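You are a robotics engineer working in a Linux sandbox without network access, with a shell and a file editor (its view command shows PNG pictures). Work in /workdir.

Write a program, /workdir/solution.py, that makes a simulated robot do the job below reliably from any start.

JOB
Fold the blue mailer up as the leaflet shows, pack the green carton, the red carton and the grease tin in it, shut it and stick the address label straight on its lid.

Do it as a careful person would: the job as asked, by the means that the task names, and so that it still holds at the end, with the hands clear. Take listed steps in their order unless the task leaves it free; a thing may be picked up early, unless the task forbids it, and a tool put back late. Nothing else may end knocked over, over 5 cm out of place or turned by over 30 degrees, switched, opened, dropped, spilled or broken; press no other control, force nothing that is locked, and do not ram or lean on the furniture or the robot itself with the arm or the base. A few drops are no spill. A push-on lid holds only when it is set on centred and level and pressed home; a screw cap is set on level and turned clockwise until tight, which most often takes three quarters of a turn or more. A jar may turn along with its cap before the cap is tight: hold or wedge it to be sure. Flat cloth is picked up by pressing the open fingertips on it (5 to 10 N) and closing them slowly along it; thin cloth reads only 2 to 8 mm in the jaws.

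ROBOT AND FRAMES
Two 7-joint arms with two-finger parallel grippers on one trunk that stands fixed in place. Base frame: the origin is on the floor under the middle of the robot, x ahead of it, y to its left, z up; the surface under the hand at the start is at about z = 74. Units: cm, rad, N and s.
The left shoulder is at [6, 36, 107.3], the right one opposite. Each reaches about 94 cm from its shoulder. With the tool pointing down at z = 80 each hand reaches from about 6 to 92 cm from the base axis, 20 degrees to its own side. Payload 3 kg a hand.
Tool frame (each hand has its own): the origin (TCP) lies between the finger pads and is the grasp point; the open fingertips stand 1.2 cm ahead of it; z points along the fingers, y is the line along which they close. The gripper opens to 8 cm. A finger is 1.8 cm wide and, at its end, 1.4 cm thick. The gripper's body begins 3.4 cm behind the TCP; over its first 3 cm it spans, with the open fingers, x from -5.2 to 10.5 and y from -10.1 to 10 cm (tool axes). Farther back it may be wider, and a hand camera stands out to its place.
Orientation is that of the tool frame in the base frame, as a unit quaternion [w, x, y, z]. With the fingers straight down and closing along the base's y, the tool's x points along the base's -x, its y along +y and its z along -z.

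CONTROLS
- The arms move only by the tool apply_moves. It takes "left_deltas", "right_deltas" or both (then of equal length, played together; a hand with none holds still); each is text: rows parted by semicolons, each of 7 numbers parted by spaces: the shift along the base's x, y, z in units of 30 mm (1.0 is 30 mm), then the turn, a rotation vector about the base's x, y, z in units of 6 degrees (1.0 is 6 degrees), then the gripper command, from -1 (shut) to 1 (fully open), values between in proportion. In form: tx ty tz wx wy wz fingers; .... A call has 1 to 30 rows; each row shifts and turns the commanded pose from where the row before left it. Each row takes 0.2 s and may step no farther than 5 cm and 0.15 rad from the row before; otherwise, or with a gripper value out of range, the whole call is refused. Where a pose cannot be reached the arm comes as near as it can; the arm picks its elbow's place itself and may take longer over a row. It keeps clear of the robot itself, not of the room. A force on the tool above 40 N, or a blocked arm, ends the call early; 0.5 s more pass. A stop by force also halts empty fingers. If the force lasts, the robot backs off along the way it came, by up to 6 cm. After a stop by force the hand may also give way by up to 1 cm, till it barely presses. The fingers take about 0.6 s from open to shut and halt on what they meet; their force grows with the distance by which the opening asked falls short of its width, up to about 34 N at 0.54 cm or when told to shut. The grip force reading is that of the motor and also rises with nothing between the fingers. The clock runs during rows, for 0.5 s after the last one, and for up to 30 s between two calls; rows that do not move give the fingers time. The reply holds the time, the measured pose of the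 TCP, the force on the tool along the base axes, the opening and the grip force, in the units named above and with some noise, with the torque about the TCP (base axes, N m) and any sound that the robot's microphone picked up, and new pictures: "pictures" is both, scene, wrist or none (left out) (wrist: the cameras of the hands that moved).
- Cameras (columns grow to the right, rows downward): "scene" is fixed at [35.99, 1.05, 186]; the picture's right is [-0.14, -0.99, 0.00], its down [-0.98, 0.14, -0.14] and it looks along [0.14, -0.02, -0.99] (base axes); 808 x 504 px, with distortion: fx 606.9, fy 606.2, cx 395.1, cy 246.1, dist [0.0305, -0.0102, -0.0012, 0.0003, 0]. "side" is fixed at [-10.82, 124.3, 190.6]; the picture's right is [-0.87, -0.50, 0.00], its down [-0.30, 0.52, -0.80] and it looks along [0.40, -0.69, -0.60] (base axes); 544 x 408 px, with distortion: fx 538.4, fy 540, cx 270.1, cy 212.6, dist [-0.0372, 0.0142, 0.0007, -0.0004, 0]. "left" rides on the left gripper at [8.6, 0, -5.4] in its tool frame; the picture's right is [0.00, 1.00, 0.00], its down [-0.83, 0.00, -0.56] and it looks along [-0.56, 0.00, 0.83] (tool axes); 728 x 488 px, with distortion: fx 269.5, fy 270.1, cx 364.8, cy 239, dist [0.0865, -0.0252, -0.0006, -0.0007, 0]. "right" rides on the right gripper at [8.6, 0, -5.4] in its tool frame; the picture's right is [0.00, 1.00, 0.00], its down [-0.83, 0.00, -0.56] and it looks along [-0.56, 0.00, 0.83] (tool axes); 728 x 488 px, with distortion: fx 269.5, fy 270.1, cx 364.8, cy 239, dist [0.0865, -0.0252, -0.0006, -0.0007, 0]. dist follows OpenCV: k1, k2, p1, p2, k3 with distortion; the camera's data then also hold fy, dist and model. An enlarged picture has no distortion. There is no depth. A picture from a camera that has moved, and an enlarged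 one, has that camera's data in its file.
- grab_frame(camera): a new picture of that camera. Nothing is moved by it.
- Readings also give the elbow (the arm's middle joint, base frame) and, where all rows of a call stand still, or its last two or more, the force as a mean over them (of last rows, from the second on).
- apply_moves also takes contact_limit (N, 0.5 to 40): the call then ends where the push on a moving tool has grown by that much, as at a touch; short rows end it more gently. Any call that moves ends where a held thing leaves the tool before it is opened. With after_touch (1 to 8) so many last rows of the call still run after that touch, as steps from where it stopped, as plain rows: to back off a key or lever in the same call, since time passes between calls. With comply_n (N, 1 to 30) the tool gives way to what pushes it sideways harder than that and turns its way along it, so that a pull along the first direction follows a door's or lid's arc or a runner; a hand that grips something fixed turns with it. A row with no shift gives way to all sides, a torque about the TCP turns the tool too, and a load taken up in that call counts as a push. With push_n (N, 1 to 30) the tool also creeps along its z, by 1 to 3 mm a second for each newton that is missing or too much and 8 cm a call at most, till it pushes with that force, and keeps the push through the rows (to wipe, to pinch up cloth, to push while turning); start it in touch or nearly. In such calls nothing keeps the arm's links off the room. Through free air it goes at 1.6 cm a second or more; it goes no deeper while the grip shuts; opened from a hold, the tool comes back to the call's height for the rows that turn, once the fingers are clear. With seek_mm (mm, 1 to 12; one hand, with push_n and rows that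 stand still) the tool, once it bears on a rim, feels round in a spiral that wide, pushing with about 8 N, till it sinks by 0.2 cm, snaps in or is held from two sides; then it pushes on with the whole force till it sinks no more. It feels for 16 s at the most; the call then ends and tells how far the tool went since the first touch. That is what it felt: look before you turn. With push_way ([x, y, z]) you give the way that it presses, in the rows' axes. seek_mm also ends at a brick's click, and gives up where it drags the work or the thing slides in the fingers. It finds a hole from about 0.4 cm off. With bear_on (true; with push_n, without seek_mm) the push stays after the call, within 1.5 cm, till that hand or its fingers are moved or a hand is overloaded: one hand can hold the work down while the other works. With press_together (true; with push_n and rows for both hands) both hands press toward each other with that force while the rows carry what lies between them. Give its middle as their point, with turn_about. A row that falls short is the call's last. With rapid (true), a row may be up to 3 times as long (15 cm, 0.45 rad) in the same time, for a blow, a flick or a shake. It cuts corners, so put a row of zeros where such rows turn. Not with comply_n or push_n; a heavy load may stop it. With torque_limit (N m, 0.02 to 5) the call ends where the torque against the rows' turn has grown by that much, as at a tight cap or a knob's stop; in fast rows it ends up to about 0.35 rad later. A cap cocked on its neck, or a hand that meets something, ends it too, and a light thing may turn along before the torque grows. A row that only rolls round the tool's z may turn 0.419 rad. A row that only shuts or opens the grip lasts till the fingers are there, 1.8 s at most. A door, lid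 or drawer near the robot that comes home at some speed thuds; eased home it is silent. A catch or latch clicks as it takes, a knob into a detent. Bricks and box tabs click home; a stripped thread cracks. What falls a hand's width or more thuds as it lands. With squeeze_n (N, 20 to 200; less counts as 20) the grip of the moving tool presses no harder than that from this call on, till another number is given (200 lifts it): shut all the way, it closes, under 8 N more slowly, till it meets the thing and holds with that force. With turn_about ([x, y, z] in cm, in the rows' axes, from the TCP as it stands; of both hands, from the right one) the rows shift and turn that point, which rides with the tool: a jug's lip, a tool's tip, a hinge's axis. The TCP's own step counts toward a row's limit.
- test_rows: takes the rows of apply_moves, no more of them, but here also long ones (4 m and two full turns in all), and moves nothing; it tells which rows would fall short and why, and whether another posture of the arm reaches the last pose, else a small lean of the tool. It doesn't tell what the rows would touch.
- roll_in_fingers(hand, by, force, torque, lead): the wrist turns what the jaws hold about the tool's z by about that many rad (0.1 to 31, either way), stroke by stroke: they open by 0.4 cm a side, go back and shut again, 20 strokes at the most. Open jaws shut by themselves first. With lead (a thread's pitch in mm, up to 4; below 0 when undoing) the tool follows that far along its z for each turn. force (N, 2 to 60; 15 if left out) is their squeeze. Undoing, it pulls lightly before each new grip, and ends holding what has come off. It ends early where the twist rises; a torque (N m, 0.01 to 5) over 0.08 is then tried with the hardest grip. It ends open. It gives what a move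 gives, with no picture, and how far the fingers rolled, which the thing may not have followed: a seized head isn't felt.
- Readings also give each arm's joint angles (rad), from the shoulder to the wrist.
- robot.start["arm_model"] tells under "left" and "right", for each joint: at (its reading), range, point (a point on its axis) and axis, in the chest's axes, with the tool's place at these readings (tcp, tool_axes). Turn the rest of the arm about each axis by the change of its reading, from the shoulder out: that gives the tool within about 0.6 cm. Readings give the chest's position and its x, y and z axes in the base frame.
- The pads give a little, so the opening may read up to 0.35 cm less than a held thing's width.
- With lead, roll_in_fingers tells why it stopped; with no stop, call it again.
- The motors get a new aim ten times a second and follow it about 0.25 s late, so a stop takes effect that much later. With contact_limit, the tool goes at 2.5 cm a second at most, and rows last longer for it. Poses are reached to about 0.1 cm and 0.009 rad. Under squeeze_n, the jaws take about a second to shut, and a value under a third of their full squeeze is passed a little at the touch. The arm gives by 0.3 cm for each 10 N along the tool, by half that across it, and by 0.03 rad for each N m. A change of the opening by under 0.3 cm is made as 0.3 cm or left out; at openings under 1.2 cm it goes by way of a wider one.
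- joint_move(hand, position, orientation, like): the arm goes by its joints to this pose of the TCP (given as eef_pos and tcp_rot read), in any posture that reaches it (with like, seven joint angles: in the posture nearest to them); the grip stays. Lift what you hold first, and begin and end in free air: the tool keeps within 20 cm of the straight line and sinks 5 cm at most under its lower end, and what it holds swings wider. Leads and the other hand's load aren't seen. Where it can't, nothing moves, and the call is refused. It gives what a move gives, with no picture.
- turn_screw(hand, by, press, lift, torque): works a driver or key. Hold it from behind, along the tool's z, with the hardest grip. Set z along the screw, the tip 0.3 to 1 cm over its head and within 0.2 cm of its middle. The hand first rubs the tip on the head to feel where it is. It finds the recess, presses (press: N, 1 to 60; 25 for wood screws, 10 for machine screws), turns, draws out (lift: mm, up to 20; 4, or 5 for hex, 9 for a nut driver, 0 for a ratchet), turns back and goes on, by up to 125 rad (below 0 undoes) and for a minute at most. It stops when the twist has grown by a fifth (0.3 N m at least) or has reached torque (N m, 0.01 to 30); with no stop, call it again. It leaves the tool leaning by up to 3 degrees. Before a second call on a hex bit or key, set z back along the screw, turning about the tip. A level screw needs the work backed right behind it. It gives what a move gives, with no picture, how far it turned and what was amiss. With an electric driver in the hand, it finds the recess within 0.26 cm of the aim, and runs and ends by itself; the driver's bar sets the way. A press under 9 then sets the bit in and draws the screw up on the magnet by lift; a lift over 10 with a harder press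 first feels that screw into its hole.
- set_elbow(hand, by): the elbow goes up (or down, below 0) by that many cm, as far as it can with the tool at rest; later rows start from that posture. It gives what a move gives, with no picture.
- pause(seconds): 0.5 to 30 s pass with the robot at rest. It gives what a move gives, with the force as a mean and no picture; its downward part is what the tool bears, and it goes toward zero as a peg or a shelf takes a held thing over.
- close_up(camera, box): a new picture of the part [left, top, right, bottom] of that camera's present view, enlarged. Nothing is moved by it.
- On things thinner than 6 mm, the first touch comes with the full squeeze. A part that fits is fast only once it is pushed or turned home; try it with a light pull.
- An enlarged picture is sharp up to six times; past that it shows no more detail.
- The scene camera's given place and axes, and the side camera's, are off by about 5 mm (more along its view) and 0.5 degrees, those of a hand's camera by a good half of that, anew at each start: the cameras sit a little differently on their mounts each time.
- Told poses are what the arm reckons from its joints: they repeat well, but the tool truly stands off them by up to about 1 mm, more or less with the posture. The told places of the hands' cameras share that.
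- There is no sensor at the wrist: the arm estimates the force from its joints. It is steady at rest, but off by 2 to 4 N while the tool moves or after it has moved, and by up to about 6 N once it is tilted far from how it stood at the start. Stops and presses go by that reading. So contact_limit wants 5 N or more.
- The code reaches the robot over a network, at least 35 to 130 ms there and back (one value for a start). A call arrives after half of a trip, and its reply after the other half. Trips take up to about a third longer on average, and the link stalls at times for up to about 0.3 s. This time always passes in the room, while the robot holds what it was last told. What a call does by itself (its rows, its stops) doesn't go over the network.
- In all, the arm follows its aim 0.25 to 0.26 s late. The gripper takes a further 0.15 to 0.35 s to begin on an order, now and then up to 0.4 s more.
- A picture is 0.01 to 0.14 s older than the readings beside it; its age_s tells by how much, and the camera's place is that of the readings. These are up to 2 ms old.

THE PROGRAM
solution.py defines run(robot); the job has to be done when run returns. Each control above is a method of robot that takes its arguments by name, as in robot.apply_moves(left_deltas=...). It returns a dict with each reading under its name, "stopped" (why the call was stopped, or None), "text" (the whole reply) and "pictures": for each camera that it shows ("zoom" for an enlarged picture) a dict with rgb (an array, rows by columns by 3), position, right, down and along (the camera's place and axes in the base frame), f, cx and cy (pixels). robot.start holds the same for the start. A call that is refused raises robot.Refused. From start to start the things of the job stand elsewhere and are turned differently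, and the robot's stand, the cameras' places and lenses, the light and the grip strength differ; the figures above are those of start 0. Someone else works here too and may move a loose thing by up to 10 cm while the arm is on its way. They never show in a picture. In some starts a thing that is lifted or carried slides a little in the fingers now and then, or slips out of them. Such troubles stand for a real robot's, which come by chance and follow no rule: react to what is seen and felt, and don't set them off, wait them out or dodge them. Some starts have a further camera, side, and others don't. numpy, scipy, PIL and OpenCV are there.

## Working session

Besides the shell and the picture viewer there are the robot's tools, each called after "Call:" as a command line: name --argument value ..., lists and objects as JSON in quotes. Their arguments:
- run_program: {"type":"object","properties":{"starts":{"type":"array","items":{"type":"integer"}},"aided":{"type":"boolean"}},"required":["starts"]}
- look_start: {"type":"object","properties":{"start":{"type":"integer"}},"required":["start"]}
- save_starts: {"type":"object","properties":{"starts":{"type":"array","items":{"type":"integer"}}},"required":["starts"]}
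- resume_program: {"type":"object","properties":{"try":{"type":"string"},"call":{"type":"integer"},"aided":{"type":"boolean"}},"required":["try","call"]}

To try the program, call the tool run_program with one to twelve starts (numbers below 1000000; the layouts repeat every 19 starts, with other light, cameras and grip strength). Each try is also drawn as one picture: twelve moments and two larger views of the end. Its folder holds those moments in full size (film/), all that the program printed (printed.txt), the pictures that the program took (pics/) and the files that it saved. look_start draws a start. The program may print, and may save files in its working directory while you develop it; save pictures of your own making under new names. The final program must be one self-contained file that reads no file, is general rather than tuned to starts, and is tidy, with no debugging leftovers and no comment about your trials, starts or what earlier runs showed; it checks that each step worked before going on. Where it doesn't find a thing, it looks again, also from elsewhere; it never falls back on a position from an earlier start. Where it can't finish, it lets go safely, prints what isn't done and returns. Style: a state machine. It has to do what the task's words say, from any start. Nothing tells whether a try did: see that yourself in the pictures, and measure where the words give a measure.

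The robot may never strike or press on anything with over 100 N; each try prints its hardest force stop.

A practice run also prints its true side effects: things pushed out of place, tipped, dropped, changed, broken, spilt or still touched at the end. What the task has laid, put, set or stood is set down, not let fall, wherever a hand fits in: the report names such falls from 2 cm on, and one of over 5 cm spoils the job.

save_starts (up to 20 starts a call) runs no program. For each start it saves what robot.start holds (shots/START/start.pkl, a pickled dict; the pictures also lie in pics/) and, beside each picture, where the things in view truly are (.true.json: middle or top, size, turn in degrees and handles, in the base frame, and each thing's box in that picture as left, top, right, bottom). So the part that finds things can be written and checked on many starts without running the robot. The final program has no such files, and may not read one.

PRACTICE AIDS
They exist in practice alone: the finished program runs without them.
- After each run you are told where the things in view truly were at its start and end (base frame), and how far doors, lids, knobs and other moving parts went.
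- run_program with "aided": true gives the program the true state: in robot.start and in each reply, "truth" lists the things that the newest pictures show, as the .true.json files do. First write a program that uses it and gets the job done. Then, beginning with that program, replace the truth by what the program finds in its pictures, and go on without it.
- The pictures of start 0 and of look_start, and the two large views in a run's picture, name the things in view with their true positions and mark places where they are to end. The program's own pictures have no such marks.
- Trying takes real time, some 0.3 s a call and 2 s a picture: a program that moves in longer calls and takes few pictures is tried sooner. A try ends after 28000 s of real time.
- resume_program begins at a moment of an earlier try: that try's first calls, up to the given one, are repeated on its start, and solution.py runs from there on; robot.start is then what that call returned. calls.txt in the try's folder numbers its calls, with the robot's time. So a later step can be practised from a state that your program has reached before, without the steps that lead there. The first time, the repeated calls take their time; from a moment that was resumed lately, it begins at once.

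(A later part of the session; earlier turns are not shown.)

```bash
cd /workdir; ls dev dev/f runs | tail -80; wc -l dev/f/*.py; cat dev/mk.sh
```

```text
092_start25
092_start26
092_start27
093_start23
094_start20
095_start20
095_start22
095_start23
095_start26
095_start27
095_start30
095_start31
095_start34
096_start20
096_start23
096_start24
096_start28
096_start29
096_start31
096_start32
096_start34
097_start32
098_start20
098_start22
099_start20
100_start20
100_start22
100_start26
100_start30
101_start26
102_start24
103_start20
104_start29
104_start32
104_start33
104_start34
105_start19
105_start21
105_start22
105_start25
105_start26
105_start35
105_start36
105_start37
106_start25
107_start25
108_start25
109_start25
110_start19
110_start20
110_start21
110_start25
110_start26
110_start27
110_start30
110_start35
111_start27
112_start27
113_start27
114_start27
115_start27
116_start27
117_start27
118_start27
119_start21
120_start41
120_start42
120_start43
120_start46
120_start47
120_start48
120_start50
120_start51
120_start52
120_start53
120_start55
120_start56
121_start55
122_start55
123_start55
   139 dev/f/00_head.py
   164 dev/f/10_arms.py
    87 dev/f/20_card.py
   272 dev/f/30_sight.py
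   148 dev/f/32_eyes.py
   185 dev/f/34_eyes.py
    74 dev/f/40_bench.py
   188 dev/f/50_moves.py
   640 dev/f/60_job.py
    79 dev/f/90_dev.py
    55 dev/f/91_truth.py
    45 dev/f/92_res.py
    17 dev/f/x1.py
    18 dev/f/x2.py
    17 dev/f/x3.py
  2128 total
#!/bin/bash
cd /workdir/dev/f; cat [0-6]*.py "$@" > /workdir/solution.py; python3 -m py_compile /workdir/solution.py
```

```bash
cd /workdir; cat dev/f/30_sight.py dev/f/32_eyes.py
```

```text
# ---------------------------------------------------------------- pictures

CELL = 0.25         # of the plans in which small things are sought


def ramp(values, low, high):
    return np.clip((values - low) / (high - low), 0, 1)


# For each colour: how much a pixel has of it (1 surely, 0 surely not, between for greys), told from
# its blue tint, its green tint and its lightness; and the channel mix that drops across its edges.
Colour = namedtuple('Colour', 'share mix')
BLUE = Colour(lambda blue, green, light: ramp(blue - 2 * np.maximum(green - 0.2, 0), -0.4, 0.7), (-1, 0, 1))
GREEN = Colour(lambda blue, green, light: ramp(green, 0.05, 0.35) * ramp(blue - 1.2 * green, 0.6, 0.3), (-1, 1, 0))
RED = Colour(lambda blue, green, light: ramp(-green, 0.1, 0.4), (1, -1, 0))
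WHITE = Colour(lambda blue, green, light: ramp(light, -0.5, 0.1) * ramp(np.abs(blue), 0.4, 0.2), (0, 0, 1))
WOOD = Colour(lambda blue, green, light: ramp(-blue, 0.15, 0.3) * ramp(np.abs(green), 0.25, 0.15), (1, 0, -1))


class Camera:
    """What is learnt about a camera: its colour cast, and its mount's error (a shift and a turn in its axes)."""

    def __init__(self):
        self.cast, self.mount = 0.0, np.zeros(6)

    def balance(self, views):
        """Sets the cast so that the table's wood gets its usual tint."""
        self.cast = 0.0
        blue = np.concatenate([view.tints()[0][::4, ::4].ravel() for view in views])
        self.cast = float(np.median(blue[(blue > -0.9) & (blue < -0.2)])) + 0.45


class View:
    """A picture with its camera."""

    def __init__(self, picture, camera):
        self.camera, self.rgb = camera, picture['rgb'].astype(np.float32)
        self.told_position = vec(*picture['position'])
        self.told_axes = np.array([picture['right'], picture['down'], picture['along']], float)
        self.focal = vec(picture['f'], picture.get('fy', picture['f']))
        self.centre = vec(picture['cx'], picture['cy'])
        self.dist = vec(*picture['dist']) if picture.get('dist') is not None else np.zeros(5)
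        self.size = vec(*self.rgb.shape[1::-1])
        self.shares = {}

    @property
    def position(self):
        return self.told_position + self.camera.mount[:3] @ self.told_axes

    def project(self, points):
        """Pixels of points in the base frame; far outside the picture for those behind the camera."""
        seen = (np.asarray(points, float) - self.position) @ (rot(self.camera.mount[3:]) @ self.told_axes).T
        flat = seen[..., :2] / np.maximum(seen[..., 2:], 1e-3)
        x, y = flat[..., 0], flat[..., 1]
        k1, k2, p1, p2, k3 = self.dist
        r2 = x * x + y * y
        gain = 1 + r2 * (k1 + r2 * (k2 + r2 * k3))
        bent = np.stack([x * gain + 2 * p1 * x * y + p2 * (r2 + 2 * x * x),
                         y * gain + p1 * (r2 + 2 * y * y) + 2 * p2 * x * y], -1)
        return np.where(r2[..., None] < 2.9, self.centre + self.focal * bent, -1e4)

    def shows(self, pixels, margin=0):
        return ((pixels >= margin) & (pixels <= self.size - 1 - margin)).all(-1)

    def tints(self):
        red, green, blue = cv2.split(np.log(cv2.GaussianBlur(self.rgb, (0, 0), 0.6) + 8))
        return blue - red - self.camera.cast, green - (red + blue) / 2, green - np.percentile(green[::8, ::8], 60)

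    def share(self, colour):
        if colour not in self.shares:
            self.shares[colour] = colour.share(*self.tints()).astype(np.float32)
        return self.shares[colour]

    def plan(self, colour, points):
        """The colour's share at a grid of points; NaN where they are out of the picture."""
        pixels = self.project(points)
        return np.where(self.shows(pixels), sample(self.share(colour), pixels), np.nan)


def sample(image, pixels):
    return cv2.remap(image, pixels.astype(np.float32), None, cv2.INTER_LINEAR, borderMode=cv2.BORDER_REPLICATE)


def grid(x0, x1, y0, y1, z, cell):
    """Points on a level plane: x grows along the rows, y down the columns."""
    x, y = np.meshgrid(np.arange(x0, x1, cell), np.arange(y0, y1, cell))
    return np.stack([x, y, np.full_like(x, z)], -1)


def around(point, radius, cell=CELL):
    x, y, z = point
    return grid(x - radius, x + radius, y - radius, y + radius, z, cell)


def cast(points, eye, z):
    """The x and y at which points fall on a level plane when seen from the eye."""
    return eye[:2] + (points - eye)[:, :2] * (z - eye[2]) / (points - eye)[:, 2:]


# ---------------------------------------------------------------- fitting shapes to pictures

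def unit(vectors):
    return vectors / np.linalg.norm(vectors, axis=-1, keepdims=True)


class Shape:
    """The flat convex plates of a thing that have one colour, with samples along their edges.

    A placing of it is each plate's turn and shift into the base frame. Plates of no thickness
    show their upper face only. creases gives a plate's parent and a point and a way of their hinge.
    """

    def __init__(self, colour, outlines, thickness=0.0, creases=(), spacing=0.5):
        self.colour, self.thickness = colour, thickness
        self.borders = np.tile(vec(0, 0, -1), (len(outlines), max(map(len, outlines)), 1))
        rows = []
        for index, outline in enumerate(outlines):
            if cv2.contourArea(np.float32(outline), True) < 0:
                outline = outline[::-1]
            for edge, (start, end) in enumerate(zip(outline, np.roll(outline, -1, 0))):
                way, count = unit(end - start), max(int(np.linalg.norm(end - start) / spacing), 1)
                self.borders[index, edge] = way[1], -way[0], way[0] * start[1] - way[1] * start[0]
                rows += [(*(start + (end - start) * (i + 0.5) / count), *way, index, index, 0) for i in range(count)]
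        rows = np.array(rows)
        self.rim = [rows[rows[:, 4] == index, :2] for index in range(len(outlines))]
        if creases:                                             # on a blank, edges between plates are not cut
            beyond = rows[:, :2] + 0.1 * rows[:, [3, 2]] * (1, -1)
            rows = rows[~self.within(beyond[None]).any(0)]
        hinges = [(*(point + along * way), *way, index, parent, side)
                  for index, parent, point, way, half in creases
                  for along in np.arange(0.3 - half, half, spacing) for side in (1, -1)]
        rows = np.vstack([rows] + hinges)
        self.points = np.c_[rows[:, :2], np.full(len(rows), thickness / 2)]
        self.ways = np.c_[rows[:, 2:4], np.zeros(len(rows))]
        self.plate, self.parent, self.side = rows[:, 4:].astype(int).T

    def within(self, spots):
        return (spots @ self.borders[..., :2].transpose(0, 2, 1) + self.borders[:, None, :, 2] <= 0).all(-1)

    def first_hit(self, placing, eye, points):
        """The plate that the ray to each point meets first, or -1."""
        R, t = placing
        start = (eye - t)[:, None] @ R - rise(self.thickness / 2)
        ways = (points - eye) @ R
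        share = -start[..., 2] / (ways[..., 2] + 1e-9)
        hit = self.within(start[..., :2] + share[..., None] * ways[..., :2]) & (share > 0)
        if not self.thickness:
            hit &= start[..., 2] > 0
        return np.where(hit.any(0), np.where(hit, share, np.inf).argmin(0), -1)

    def edges(self, placing, view):
        """The samples at which the colour must end in this view: plate, place on it, pixel, way out, cm a pixel."""
        R, t = (part[self.plate] for part in placing)
        middle, way = np.einsum('nij,nj->ni', R, self.points) + t, np.einsum('nij,nj->ni', R, self.ways)
        toward = view.position - middle
        cell = np.linalg.norm(toward, axis=1) / view.focal[0]
        toward, cut = unit(toward), self.side == 0
        face = np.sign((toward * R[..., 2]).sum(1))
        out = unit(np.cross(way, toward)) * np.where(cut, face, self.side)[:, None]
        points = middle + self.thickness * np.where(cut[:, None], R[..., 2] * face[:, None] / 2, 0.6 * out)
        margin = (self.thickness * np.where(cut, 0.5, 0.9) + 2 * cell)[:, None]
        outer, inner, shallow, deep = (self.first_hit(placing, view.position, points + shift * out) for shift in (
            margin, -margin, -0.9 * self.thickness, -margin - 3 * cell[:, None]))
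        in_sight = ((inner == self.plate) | (inner == self.parent)) & (cut | ((shallow == inner) & (deep == inner)))
        bare_core = cut & (self.thickness * (np.cross(way, R[..., 2]) * toward).sum(1) > 1.2 * cell)
        pixels = view.project(points)
        used = in_sight & ((outer < 0) | bare_core) & view.shows(pixels, 4)
        along = unit(view.project(points[used] + 0.05 * way[used]) - pixels[used] + 1e-9)
        normals = along[:, ::-1] * (1, -1)
        step = ((view.project(points[used] + 0.05 * out[used]) - pixels[used]) * normals).sum(1)
        return (self.plate[used], np.einsum('nji,nj->ni', R[used], (points - t)[used]), pixels[used],
                normals * np.sign(step)[:, None], 0.05 / np.maximum(np.abs(step), 1e-3))

    def outlines(self, placing, eye):
        """The rims, in the base frame, of the plates that can be seen from there."""
        return [np.c_[rim, np.full(len(rim), self.thickness / 2)] @ R.T + t
                for rim, R, t in zip(self.rim, *placing) if self.thickness or (eye - t) @ R[:, 2] > 0]


def find_edges(view, colour, pixels, normals, reach):
    """Along each normal, within reach pixels: how far off the colour ends, and how clearly (0 to 1)."""
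    step = np.maximum(reach / 16, 1)
    offsets = np.arange(-19, 20) * step[:, None]
    lines = pixels[:, None] + offsets[..., None] * normals[:, None]
    aside = (normals[:, ::-1] * (1, -1))[:, None]
    share, level = (sum(sample(image, lines + shift * aside) for shift in (-2, -1, 0, 1, 2)) / 5
                    for image in (view.share(colour), view.rgb ** 2))
    inside, outside = (share[:, 1:-5] + share[:, 2:-4]) / 2, (share[:, 4:-2] + share[:, 5:-1]) / 2
    distance = np.abs(offsets[:, 3:-3]) / reach[:, None]
    drop = (inside - outside) * (inside > 0.7) * (distance <= 1) * view.shows(lines[:, 3:-3], 2)
    rows, best = np.arange(len(pixels)), (drop * (1 - 0.5 * distance)).argmax(1)
    near = best[:, None] + np.arange(1, 5)
    fall = np.maximum(-np.diff(level @ colour.mix, axis=1)[rows[:, None], near], 0) ** 2 + 1e-6
    return ((fall * (near - 18.5)).sum(1) / fall.sum(1)) * step, ramp(drop[rows, best], 0.2, 0.7)


class Fit(namedtuple('Fit', 'x found sought clearest')):
    """The fitted values; how many edge samples were found of those sought, and how many in the best view."""

    def merit(self):
        return self.found - 0.25 * self.sought


def fit(shape, place, x, spread, views, reaches):
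    """Adjusts the values x, which place turns into a placing, till the shape's edges lie on those in the views."""
    x = prior = vec(*x)
    spread = vec(*spread)
    for reach in reaches:
        placing = place(x)
        seen = [(view, *shape.edges(placing, view)) for view in views]
        seen = [part for part in seen if len(part[1])]
        if not seen:
            return Fit(x, 0, 0, 0)

        def across(values):
            R, t = place(values)
            return np.concatenate([
                (view.project(np.einsum('nij,nj->ni', R[plate], points) + t[plate]) * normals).sum(1)
                for view, plate, points, _, normals, _ in seen])

        gaps, clear = np.hstack([find_edges(view, shape.colour, pixels, normals, np.maximum(reach / cell, 3))
                                 for view, _, _, pixels, normals, cell in seen])
        cell = np.concatenate([part[5] for part in seen])
        noise = np.hypot(0.4, 0.1 / cell)
        slopes = (np.stack([across(x + 0.01 * step) for step in np.eye(len(x))], 1) - across(x)[:, None]) / 0.01
        change = np.zeros(len(x))
        for scale in (1, 0.6, 0.4, 0.3, 0.3):
            miss = (gaps - slopes @ change) / np.maximum(scale * reach / cell, 1.3 * noise)
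            weights = clear / (1 + miss ** 2) ** 2 / (8 * noise ** 2)
            change = np.linalg.solve(slopes.T * weights @ slopes + np.diag(spread ** -2),
                                     slopes.T * weights @ gaps + (prior - x) / spread ** 2)
        x = x + change
    place(x)
    found = (clear > 0.2) & (np.abs(gaps - slopes @ change) < 1.5 * noise)
    by_view = np.split(found, np.cumsum([len(part[1]) for part in seen]))
    return Fit(x, found.sum(), len(found), max(map(np.sum, by_view)))


def silhouette(rims, shape):
    """A mask of the outlines, which are given in pixels."""
    mask = np.zeros(shape, np.uint8)
    for rim in rims:
        cv2.fillPoly(mask, [np.round(rim * 16).astype(np.int32)], 1, shift=4)
    return mask


def search(evidence, points, outlines_at, yaws, ring):
    """The x, y and yaw at which outlines best enclose the evidence at a grid of points, and how well (1 at best)."""
    cell, best = points[0, 1, 0] - points[0, 0, 0], (-np.inf,)
    for yaw in yaws:
        rims = outlines_at(yaw)
        half = int((np.abs(np.vstack(rims)).max() + ring) / cell) + 2
        inside = silhouette([rim / cell + half for rim in rims], (2 * half + 1,) * 2)
        around = cv2.dilate(inside, np.ones((2 * int(ring / cell) + 1,) * 2, np.uint8)) - inside
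        scores = cv2.filter2D(np.float32(evidence), -1, inside / inside.sum() - 1.5 * around / around.sum(),
                              borderType=cv2.BORDER_REPLICATE)
        best = max(best, (scores.max(), *points.reshape(-1, 3)[scores.argmax(), :2], yaw))
    return best[1:], best[0]


def cover(shape, placing, views):
    """How well the shape's silhouette covers its colour in the views, in about square cm."""
    total = 0.0
    for view in views:
        rims = [view.project(rim) for rim in shape.outlines(placing, view.position)]
        share = view.share(shape.colour)
        mask = silhouette([rim for rim in rims if rim.min() > -4e3], share.shape)
        cell = np.linalg.norm(placing[1][0] - view.position) / view.focal[0]
        total += (cv2.mean(share, mask)[0] - 0.6) * cv2.countNonZero(mask) * cell ** 2
    return total


# ---------------------------------------------------------------- what the things look like

def blank_shape():
    names, creases = list(PANELS), []
    for index, panel in enumerate(PANELS.values()):
        if panel.parent:
            way = np.abs(panel.outward[::-1])
            ends = panel.outline[np.abs((panel.outline - panel.hinge) @ panel.outward) < 0.01] @ way
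            creases.append((index, names.index(panel.parent), panel.hinge + way * ends.mean(), way, np.ptp(ends) / 2))
    return Shape(BLUE, [panel.outline for panel in PANELS.values()], CARD, creases)


def mailer_placing(frame, folds):
    R, t = map(np.array, zip(*(placement(name, folds) for name in PANELS)))
    return frame.R @ R, frame.to_base(t)


def rectangle(half_u, v0, v1):
    return np.array([(-half_u, v0), (half_u, v0), (half_u, v1), (-half_u, v1)])


def turned(outline, yaw):
    return outline @ rot_z(yaw)[:2, :2].T


def stains(view, colour, points):
    """Where among the points the view has the colour, with the gaps that print leaves in it closed."""
    evidence = ramp(np.nan_to_num(view.plan(colour, points)), 0.5, 0.8)
    return cv2.morphologyEx(evidence, cv2.MORPH_CLOSE, np.ones((3, 3), np.uint8))


GOOD_HEIGHT = 1.6
Thing = namedtuple('Thing', 'top yaw height', defaults=(GOOD_HEIGHT,))      # top: the middle of its top
REACHES = (1, 0.6, 0.35, 0.2, 0.15)


class Plain(Shape):
    """A thing that is told by its level top of one colour."""

    def __init__(self, colour, outline):
        super().__init__(colour, [outline], spacing=0.25)

    def find(self, views, points):
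        """The thing, if the views show it clearly among the points, which lie at about the height of its top."""
        fits = []
        for view in views:
            (x, y, yaw), score = search(stains(view, self.colour, points), points,
                                        lambda yaw: [turned(self.rim[0], yaw)], range(-180, 0, 10), 0.8)
            if score > 0.3:
                fits.append(fit(self, lambda x: (rot_z(x[3])[None], x[None, :3]), (x, y, points[0, 0, 2], yaw),
                                (1, 1, 0.7, 8), views, REACHES))
        best = max(filter(self.is_clear, fits), key=Fit.merit, default=None)
        return best and Thing(best.x[:3], best.x[3])

    def is_clear(self, result):
        return result.clearest > 0.55 * len(self.rim[0])


class Carton(Shape):
    """A carton that is coloured but for half of its printed face. It may rest on any of its faces."""

    HALF = vec(4, 2.5, 0.73)
    FACES = [rot_x(angle) for angle in (0, 90, 180, 270)] + [rot_z(90) @ rot_y(angle) for angle in (90, 270)]

    def __init__(self, colour):
        halves = np.abs(self.FACES) @ self.HALF
        self.R = np.transpose(self.FACES, (0, 2, 1))
        self.t, self.heights = self.R[..., 2] * halves[:, 2:], 2 * halves[:, 2]
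        super().__init__(colour, [rectangle(u, -v * (face > 0), v) for face, (u, v, _) in enumerate(halves)],
                         spacing=0.25)

    def placing(self, values, face):
        """With that face up, and its middle at the x, y and z of the values."""
        R = rot_z(values[3]) @ self.FACES[face]
        return R @ self.R, (self.t - self.t[face]) @ R.T + values[:3]

    def find(self, views, points):
        """The carton, if the views show it clearly among the points, which lie about as high as a flat one's top."""
        def merit(guess):
            return sum(max(cover(self, self.placing(*guess), [view]), 0) for view in views)

        guesses = [self.guess(view, spot, face) for view in views for spot in self.spots(view, points)
                   for face in range(6)]
        clear = []
        for values, face in sorted(guesses, key=merit)[-5:]:
            result = fit(self, lambda x: self.placing(x, face), values, (1, 1, 0.7, 8), views, REACHES)
            if result.clearest > 45:
                clear.append((result.x, face))
        if clear:
            values, face = max(clear, key=merit)
            return Thing(values[:3], values[3], self.heights[face])

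    def spots(self, view, points):
        """The middles of the two largest stains that may be the carton."""
        _, _, stats, middles = cv2.connectedComponentsWithStats(np.uint8(stains(view, self.colour, points) > 0.5))
        areas = stats[:, cv2.CC_STAT_AREA] * CELL ** 2
        likely = [index for index in np.argsort(-areas) if 4 < areas[index] < 150]
        return [points[int(row), int(column)] for column, row in middles[likely[:2]]]

    def guess(self, view, spot, face):
        def outlines_at(yaw):
            rims = self.outlines(self.placing(vec(*spot[:2], top, yaw), face), view.position)
            return [cast(rim, view.position, spot[2]) - spot[:2] for rim in rims]

        top, points = spot[2] - GOOD_HEIGHT + self.heights[face], around(spot, 12)
        (x, y, yaw), _ = search(stains(view, self.colour, points), points, outlines_at, range(-180, 180, 12), 0.8)
        return vec(x, y, top, yaw), face


class Tin:
    """The grease tin, told by a patch with white words that is bluer than the plain grey lid on all its sides."""

    PATCH = [(u0, u0 + width, -0.75, 0.75) for u0, width in ((-1.8, 0.9), (-0.9, 1.8), (0.9, 0.9))]
    BESIDE = [(u0, u0 + 1.5, v0, v0 + 0.8) for u0 in (-1.5, 0) for v0 in (-1.9, 1.1)]
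    BEYOND = [(u0, u0 + 0.4, -0.6, 0.6) for u0 in (-2.5, 2.1)]

    def find(self, views, points):
        best, thing = 0.17, None
        for view in views:
            pixels = view.project(points)
            tints = [sample(tint, pixels) for tint in view.tints()]
            for yaw in range(0, 180, 15):
                scores = self.likeness(*tints, yaw) * view.shows(pixels, 4)
                if scores.max() > best:
                    best, thing = scores.max(), Thing(points.reshape(-1, 3)[scores.argmax()], yaw)
        return thing

    def likeness(self, blue, green, light, yaw):
        def means(image, boxes):
            masks = [ramp(np.max([u0 - u, u - u1, v0 - v, v - v1], 0), CELL / 2, -CELL / 2) for u0, u1, v0, v1 in boxes]
            return np.array([cv2.filter2D(image, -1, mask / mask.sum()) for mask in masks])

        u, v = np.moveaxis(turned(grid(-3, 3 + CELL, -3, 3 + CELL, 0, CELL)[..., :2], -yaw), -1, 0)
        lid, whole = means(blue, self.BESIDE), [(-1.6, 1.6, -1.7, 1.7)]
        contrast = means(blue, self.PATCH).min(0) - np.maximum(lid.max(0), means(blue, self.BEYOND).max(0))
        left, words, right = means(light, self.PATCH)
        faults = (np.ptp(lid, axis=0) - 0.15, -0.15 - lid.min(0), 2 * means(np.abs(green), whole)[0] - 0.2,
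                  -0.8 - words, 0.08 + np.maximum(left, right) - words)
        return contrast - np.maximum(faults, 0).sum(0)


MAILER = blank_shape()
GOODS = {'green carton': Carton(GREEN), 'red carton': Carton(RED), 'grease tin': Tin()}
LABEL = Plain(WHITE, rectangle(3, -4, 4))
BOARD = rectangle(6, -12.5, 12.5)
BOARD_TOP, FEEDER_TOP = 0.8, 7.5
```

```bash
cd /workdir; cat dev/f/00_head.py dev/f/10_arms.py dev/f/20_card.py
```

```text
"""Folds a roll-end mailer, packs two cartons and a tin in it, shuts it and labels its lid.

Lengths are in cm and angles in degrees. The mailer's own frame has its origin on the table under
the middle of the floor panel, u along the floor's long side, v toward the lid and z up.
"""
import re
from collections import Counter, namedtuple
from contextlib import suppress

import cv2
import numpy as np
from scipy.optimize import least_squares
from scipy.spatial.transform import Rotation

TABLE = 74.0
HANDS = ('left', 'right')


class Trouble(Exception):
    """A step did not go as planned."""


class OutOfReach(Trouble):
    """An arm cannot follow its path."""


# ---------------------------------------------------------------- geometry

def vec(*values):
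    return np.array(values, float)


def sin(angle):
    return np.sin(np.radians(angle))


def cos(angle):
    return np.cos(np.radians(angle))


def wrap(angle, low=-180.0, span=360.0):
    return (angle - low) % span + low


def rot(vector):
    """The rotation matrix of a rotation vector in degrees."""
    return cv2.Rodrigues(np.radians(vec(*vector)))[0]


def rotvec(R):
    return np.degrees(Rotation.from_matrix(R).as_rotvec())


def rot_x(angle):
    return rot((angle, 0, 0))


def rot_y(angle):
    return rot((0, angle, 0))


def rot_z(angle):
    return rot((0, 0, angle))


def rise(height):
    return vec(0, 0, height)


TIP = 1.28          # how far the fingertips stand ahead of the TCP
FINGER = 1.45       # a finger's thickness


class Pose(namedtuple('Pose', 'p R jaws rows', defaults=(1,))):
    """A waypoint: the TCP's place and axes, the opening, and the least number of rows to get there."""

    def shifted(self, du=0.0, dv=0.0, dz=0.0, **changes):
        return self._replace(p=self.p + vec(du, dv, dz), **changes)

    def turned(self, Q, about):
        return self._replace(p=vec(*about) + Q @ (self.p - about), R=Q @ self.R)

    def using(self, jaws, rows=1):
        return self._replace(jaws=jaws, rows=rows)


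def tool(azimuth, lean=0.0, roll=0.0):
    """Fingers down, with the hand camera toward the azimuth (0 is +u, 90 is +v).

    The hand leans toward its camera by lean, and toward the azimuth plus 90 by roll.
    """
    return rot_z(azimuth) @ rot_x(-roll) @ rot_y(lean) @ np.diag([1.0, -1.0, -1.0])


def leaning(azimuth, outward, forward):
    """Like tool, but leaning toward +u and toward -v."""
    return rot((forward, outward, 0)) @ tool(azimuth)


def tips_at(point, R, jaws, rows=1, corner=(0, 0, TIP)):
    """The pose that puts this corner of the fingers (tool axes) at the point."""
    return Pose(vec(*point) - R @ corner, R, jaws, rows)


class Frame:
    """The frame of a thing on the table.

    With side -1 it is mirrored in u and the hands swap parts, so one routine serves both ends of
    the mailer: the hand named work is on the side of +u, the hand named aid on the other.
    """

    def __init__(self, x, y, yaw, side=1):
        self.x, self.y, self.yaw, self.side = x, y, yaw, side
        self.origin = vec(x, y, TABLE)
        self.R = rot_z(yaw) @ np.diag([side, 1, 1])
        self.aid, self.work = HANDS[::side]

    def facing(self, side):
        return Frame(self.x, self.y, self.yaw, side)

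    def to_base(self, points):
        return self.origin + np.asarray(points, float) @ self.R.T

    def from_base(self, points):
        return (np.asarray(points, float) - self.origin) @ self.R

    def place(self, pose):
        return pose._replace(p=self.to_base(pose.p), R=self.R @ pose.R @ np.diag([1, self.side, 1]))

    def take(self, pose):
        """The reverse of place."""
        return pose._replace(p=self.from_base(pose.p), R=self.R.T @ pose.R @ np.diag([1, self.side, 1]))

    def offset_from(self, other, radius=10.0):
        """About how far a point at that radius has gone between the two frames."""
        turn = np.radians(abs(wrap(self.yaw - other.yaw)))
        return np.hypot(self.x - other.x, self.y - other.y) + radius * turn


# ---------------------------------------------------------------- the arms

DOWN = tool(180)
PARK = {'left': Pose(vec(58, 38, 108), tool(90, 22), None),
        'right': Pose(vec(58, -38, 108), tool(-90, 22), None)}
PARK_JOINTS = (-0.1, -0.05, -0.05, 2.12, 0.4, 1.17, -1.9)
MID_YAW = {'left': -75.0, 'right': 75.0}        # the middle of each wrist's range
FAST = dict(step=4.5, turn=8.0)


def split_turn(R, hand):
    """An orientation as a lean (two numbers) and a yaw inside the wrist's range."""
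    axis = np.cross(rise(-1), R[:, 2])
    size = np.linalg.norm(axis)
    lean = axis / max(size, 1e-9) * np.degrees(np.arctan2(size, -R[2, 2]))
    Q = rot(-lean) @ R @ DOWN.T
    return vec(lean[0], lean[1], wrap(np.degrees(np.arctan2(Q[1, 0], Q[0, 0])), MID_YAW[hand] - 180))


def join_turn(parts):
    return rot((parts[0], parts[1], 0)) @ rot_z(parts[2]) @ DOWN


Hold = namedtuple('Hold', 'name least')         # what a hand holds, and the opening below which it is gone


class Arms:
    """Plays paths of waypoints (base frame), keeps the newest readings and watches what the hands hold."""

    def __init__(self, robot):
        self.robot = robot
        self.now = dict(robot.start)
        self.aim = {hand: self.pose(hand) for hand in HANDS}
        self.held = {}
        self.clicks = 0

    def call(self, control, **args):
        try:
            reply = getattr(self.robot, control)(**args)
        except self.robot.Refused as refusal:
            raise Trouble(f'{control} was refused: {refusal}') from None
        self.now.update(reply)
        self.clicks += sum(line.count('click') for line in re.findall(r'heard:.*', reply['text']))
        for hand, hold in list(self.held.items()):
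            if self.opening(hand) < hold.least:
                del self.held[hand]
                raise Trouble(f'the {hold.name} has slipped out of the {hand} hand')
        return reply

    def confirm_hold(self, hand, name, least, most):
        """Checks by the opening that the jaws have shut on the thing; it is watched till they open."""
        if not least < self.opening(hand) < most:
            raise Trouble(f'the {name} is not in the {hand} hand')
        self.held[hand] = Hold(name, least)

    def pose(self, hand):
        w, x, y, z = self.now[hand + '_tcp_rot']
        return Pose(vec(*self.now[hand + '_eef_pos']), Rotation.from_quat([x, y, z, w]).as_matrix(),
                    self.opening(hand))

    def tips(self, hand):
        pose = self.pose(hand)
        return pose.p + pose.R[:, 2] * TIP

    def opening(self, hand):
        return self.now[hand + '_opening']

    def force(self, hand):
        return vec(*self.now[hand + '_force'])

    def wait(self, seconds):
        self.call('pause', seconds=seconds)

    def move(self, paths, step=3.0, turn=6.9):
        """Plays the hands' paths together, waypoint by waypoint; raises Trouble if they are held up."""
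        hitches = 0
        while any(paths.values()):
            rows = self.interpolate(paths, step, turn)
            reply = self.play({hand: poses[:30] for hand, poses in rows.items()})
            stop, done = reply['stopped'] or '', 30
            short = re.search(r'\(row (\d+): [^;]*; short by ([\d.]+) cm', reply['text'])
            slid = re.search(r'row (\d+).*left the tool', stop)
            if stop or short or not all(self.on_aim(hand) for hand in rows):
                hitches += 1
                self.settle(rows)
                if slid:                                        # only a flap slid off a finger
                    done = int(slid.group(1))
                elif short and not stop and float(short.group(2)) < 3:      # skirt what is out of reach
                    done = int(short.group(1))
                elif stop:
                    raise Trouble(stop)
                elif short:
                    raise OutOfReach('a hand cannot reach its aim')
                else:
                    done = min(30, max(map(len, rows.values())) - 1)
                if hitches > 8:
                    raise OutOfReach('a hand does not get to its aim')
            paths = {hand: poses[done:] for hand, poses in rows.items()}

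    def touch_down(self, hand, pose, step=0.15, limit=7.0):
        """Goes straight toward the pose till the hand, or what it holds, bears on something; gives what is left."""
        rows = self.interpolate({hand: [pose]}, step, 3.0)
        if self.play({hand: rows[hand][:30]}, contact_limit=limit)['stopped']:
            self.settle([hand])
        return np.linalg.norm(self.aim[hand].p - pose.p)

    def play(self, rows, **limits):
        return self.call('apply_moves', **limits, **{
            hand + '_deltas': ';'.join(self.row(hand, pose) for pose in poses) for hand, poses in rows.items()})

    def settle(self, hands):
        """After a stop the robot goes on from where the hands are."""
        for hand in hands:
            self.aim[hand] = self.pose(hand)._replace(jaws=self.aim[hand].jaws)

    def on_aim(self, hand):
        miss = np.linalg.norm(self.pose(hand).p - self.aim[hand].p)
        return miss < 0.45 + 0.035 * np.linalg.norm(self.force(hand))

    def interpolate(self, paths, step, turn):
        rows = {hand: [self.aim[hand]] for hand in paths}
        for index in range(max(map(len, paths.values()))):
            legs, count = {}, 1
            for hand, path in paths.items():
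                start, goal = rows[hand][-1], path[min(index, len(path) - 1)]
                first = split_turn(start.R, hand)
                change = split_turn(goal.R, hand) - first
                swing = 20 * max(np.linalg.norm(rotvec(join_turn(first + change * (t + 0.05))
                                                       @ join_turn(first + change * t).T))
                                 for t in (0, 0.5, 0.95))
                count = max(count, np.linalg.norm(goal.p - start.p) / step, swing / turn,
                            goal.rows if index < len(path) else 1)
                legs[hand] = start, goal, first, change
            count = int(np.ceil(count - 0.01))
            for hand, (start, goal, first, change) in legs.items():
                jaws = start.jaws if goal.jaws is None else goal.jaws
                rows[hand] += [Pose(start.p + (goal.p - start.p) * t, join_turn(first + change * t), jaws)
                               for t in np.arange(1, count + 1) / count]
        return {hand: poses[1:] for hand, poses in rows.items()}

    def row(self, hand, pose):
        last = self.aim[hand]
        if pose.jaws > last.jaws + 0.1:
            self.held.pop(hand, None)
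        shift, turn = np.round(pose.p - last.p, 2), np.round(rotvec(pose.R @ last.R.T), 2)
        self.aim[hand] = Pose(last.p + shift, rot(turn) @ last.R, pose.jaws)
        fingers = np.clip(pose.jaws / 4 - 1, -1, 1)
        return ' '.join(f'{number:.5f}' for number in (*shift / 3, *turn / 6, fingers))

    def park(self):
        """Takes the hands up beside the work, their cameras on it and their elbows high."""
        with suppress(OutOfReach):
            self.move({hand: [PARK[hand]] for hand in HANDS}, **FAST)
        for hand in HANDS:
            if np.abs(vec(*self.now[hand + '_joint angles']) - PARK_JOINTS)[[1, 3, 4, 6]].max() > 0.07:
                self.straighten(hand)

    def straighten(self, hand):
        x, y, z, w = Rotation.from_matrix(PARK[hand].R).as_quat()
        self.call('joint_move', hand=hand, position=PARK[hand].p.tolist(), orientation=[w, x, y, z],
                  like=list(PARK_JOINTS))
        self.settle([hand])


# ---------------------------------------------------------------- the mailer's blank

CARD = 0.3
HALF_DEPTH = 5.66       # from the floor's middle to the front and back creases
WALL = 6.9              # the front wall's height
RIDGE = 23.53           # the tuck flap's crease on the blank
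RIM = 7.05              # the height of the shut lid
LABEL_U = 2.0           # where the leaflet shows the label on the lid
END = {1: 'right', -1: 'left'}

Panel = namedtuple('Panel', 'parent hinge outward outline')


def blank_panels():
    """Each panel: what it hangs on, a point of its crease, its way out from there, its flat outline."""
    def both(half):
        return np.array(half + [(-u, v) for u, v in reversed(half)])

    panels = {
        'floor': Panel(None, (0, 5.66), (0, -1), both([(9.83, -5.66), (9.83, 5.66)])),
        'front': Panel('floor', (0, -5.66), (0, -1), both([(9.58, -5.66), (9.58, -12.56)])),
        'back': Panel('floor', (0, 5.66), (0, 1), both([(9.58, 5.66), (9.58, 12.6)])),
        'lid': Panel('back', (0, 12.59), (0, 1), both([(8.8, 12.59), (8.8, 23.58)])),
        'tuck': Panel('lid', (0, RIDGE), (0, 1), both([(8.26, RIDGE), (8.26, 27.7), (7.6, 29.2), (6.1, 29.88)]))}
    ear = [(9.48, 12.38), (12.3, 12.2), (14.8, 10.8), (14.8, 6.35), (14.35, 5.96), (9.48, 5.96)]
    wing = [(8.7, 12.83), (9.7, 12.95), (10.7, 13.35), (11.8, 14.05), (12.9, 15.1), (14.72, 17.5),
            (14.72, 20.8), (8.7, 22.93)]
    for sign, end in END.items():
        for name, parent, outline in (
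                ('outer', 'floor', [(9.83, -5.8), (16.85, -5.8), (16.85, 5.8), (9.83, 5.8)]),
                ('top', end + ' outer', [(16.73, -5.42), (17.41, -5.4), (17.41, 5.4), (16.73, 5.42)]),
                ('inner', end + ' top', [(17.41, -5.4), (24.16, -5.1), (24.16, 5.1), (17.41, 5.4)]),
                ('front ear', 'front', [(u, -v) for u, v in ear]),
                ('back ear', 'back', ear),
                ('wing', 'lid', wing)):
            panels[f'{end} {name}'] = Panel(parent, (sign * outline[0][0], 0), (sign, 0),
                                            np.array(outline) * (sign, 1))
    return panels


PANELS = blank_panels()


def placement(name, folds):
    """The turn and shift that take a panel from the flat blank into the mailer's frame."""
    panel = PANELS[name]
    R, t = placement(panel.parent, folds) if panel.parent else (np.eye(3), np.zeros(3))
    hinge = vec(*panel.hinge, CARD / 2)
    Q = rot(vec(panel.outward[1], -panel.outward[0], 0) * folds.get(name, 0.0))
    return R @ Q, t + R @ (hinge - Q @ hinge)


def on_panel(name, folds, u, v, depth=0.0):
    """Where a point of the flat blank is once folded; depth 0 is the face that ends up outside."""
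    R, t = placement(name, folds)
    return R @ vec(u, v, depth) + t


def finger_points(jaws, fingers):
    """The fingers' edges in the tool frame, from the tips back."""
    z = np.arange(TIP, -2.6, -0.1)
    half_width = np.interp(-z, [-TIP, -0.93, 0.67, 2.57], [0.55, 0.87, 0.87, 1.0])
    thickness = np.interp(-z, [0.67, 2.57], [FINGER, 2.8])
    return np.array([[sx * half_width[i], sy * (jaws / 2 + outer * thickness[i]), z[i]]
                     for i in range(len(z)) for sy in fingers for sx in (-1, 1) for outer in (0, 1)])


def touching(name, folds, R, jaws, along, lever, rows=2, gap=0.0, fingers=(1,)):
    """The pose at which the fingers bear on a panel's outer face.

    The fingertip's nearest corner is lever from the crease, and its middle at along on the crease.
    """
    panel = PANELS[name]
    out = vec(*panel.outward, 0)
    crease = np.abs(np.cross(out, rise(1)))
    hinge = vec(*panel.hinge, 0) @ out
    Q, t = placement(name, folds)
    points = finger_points(jaws, fingers) @ R.T @ Q
    tip = points[:4 * len(fingers)]
    p = out * (hinge + lever - (tip @ out).min()) + crease * (along - (tip @ crease).mean())
    points = points + p
    span = panel.outline @ crease[:2]
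    over = ((points @ out <= (panel.outline @ out[:2]).max())
            & (points @ crease >= span.min()) & (points @ crease <= span.max()))
    return Pose(Q @ (p - rise(points[over, 2].max() + gap)) + t, R, jaws, rows)
```

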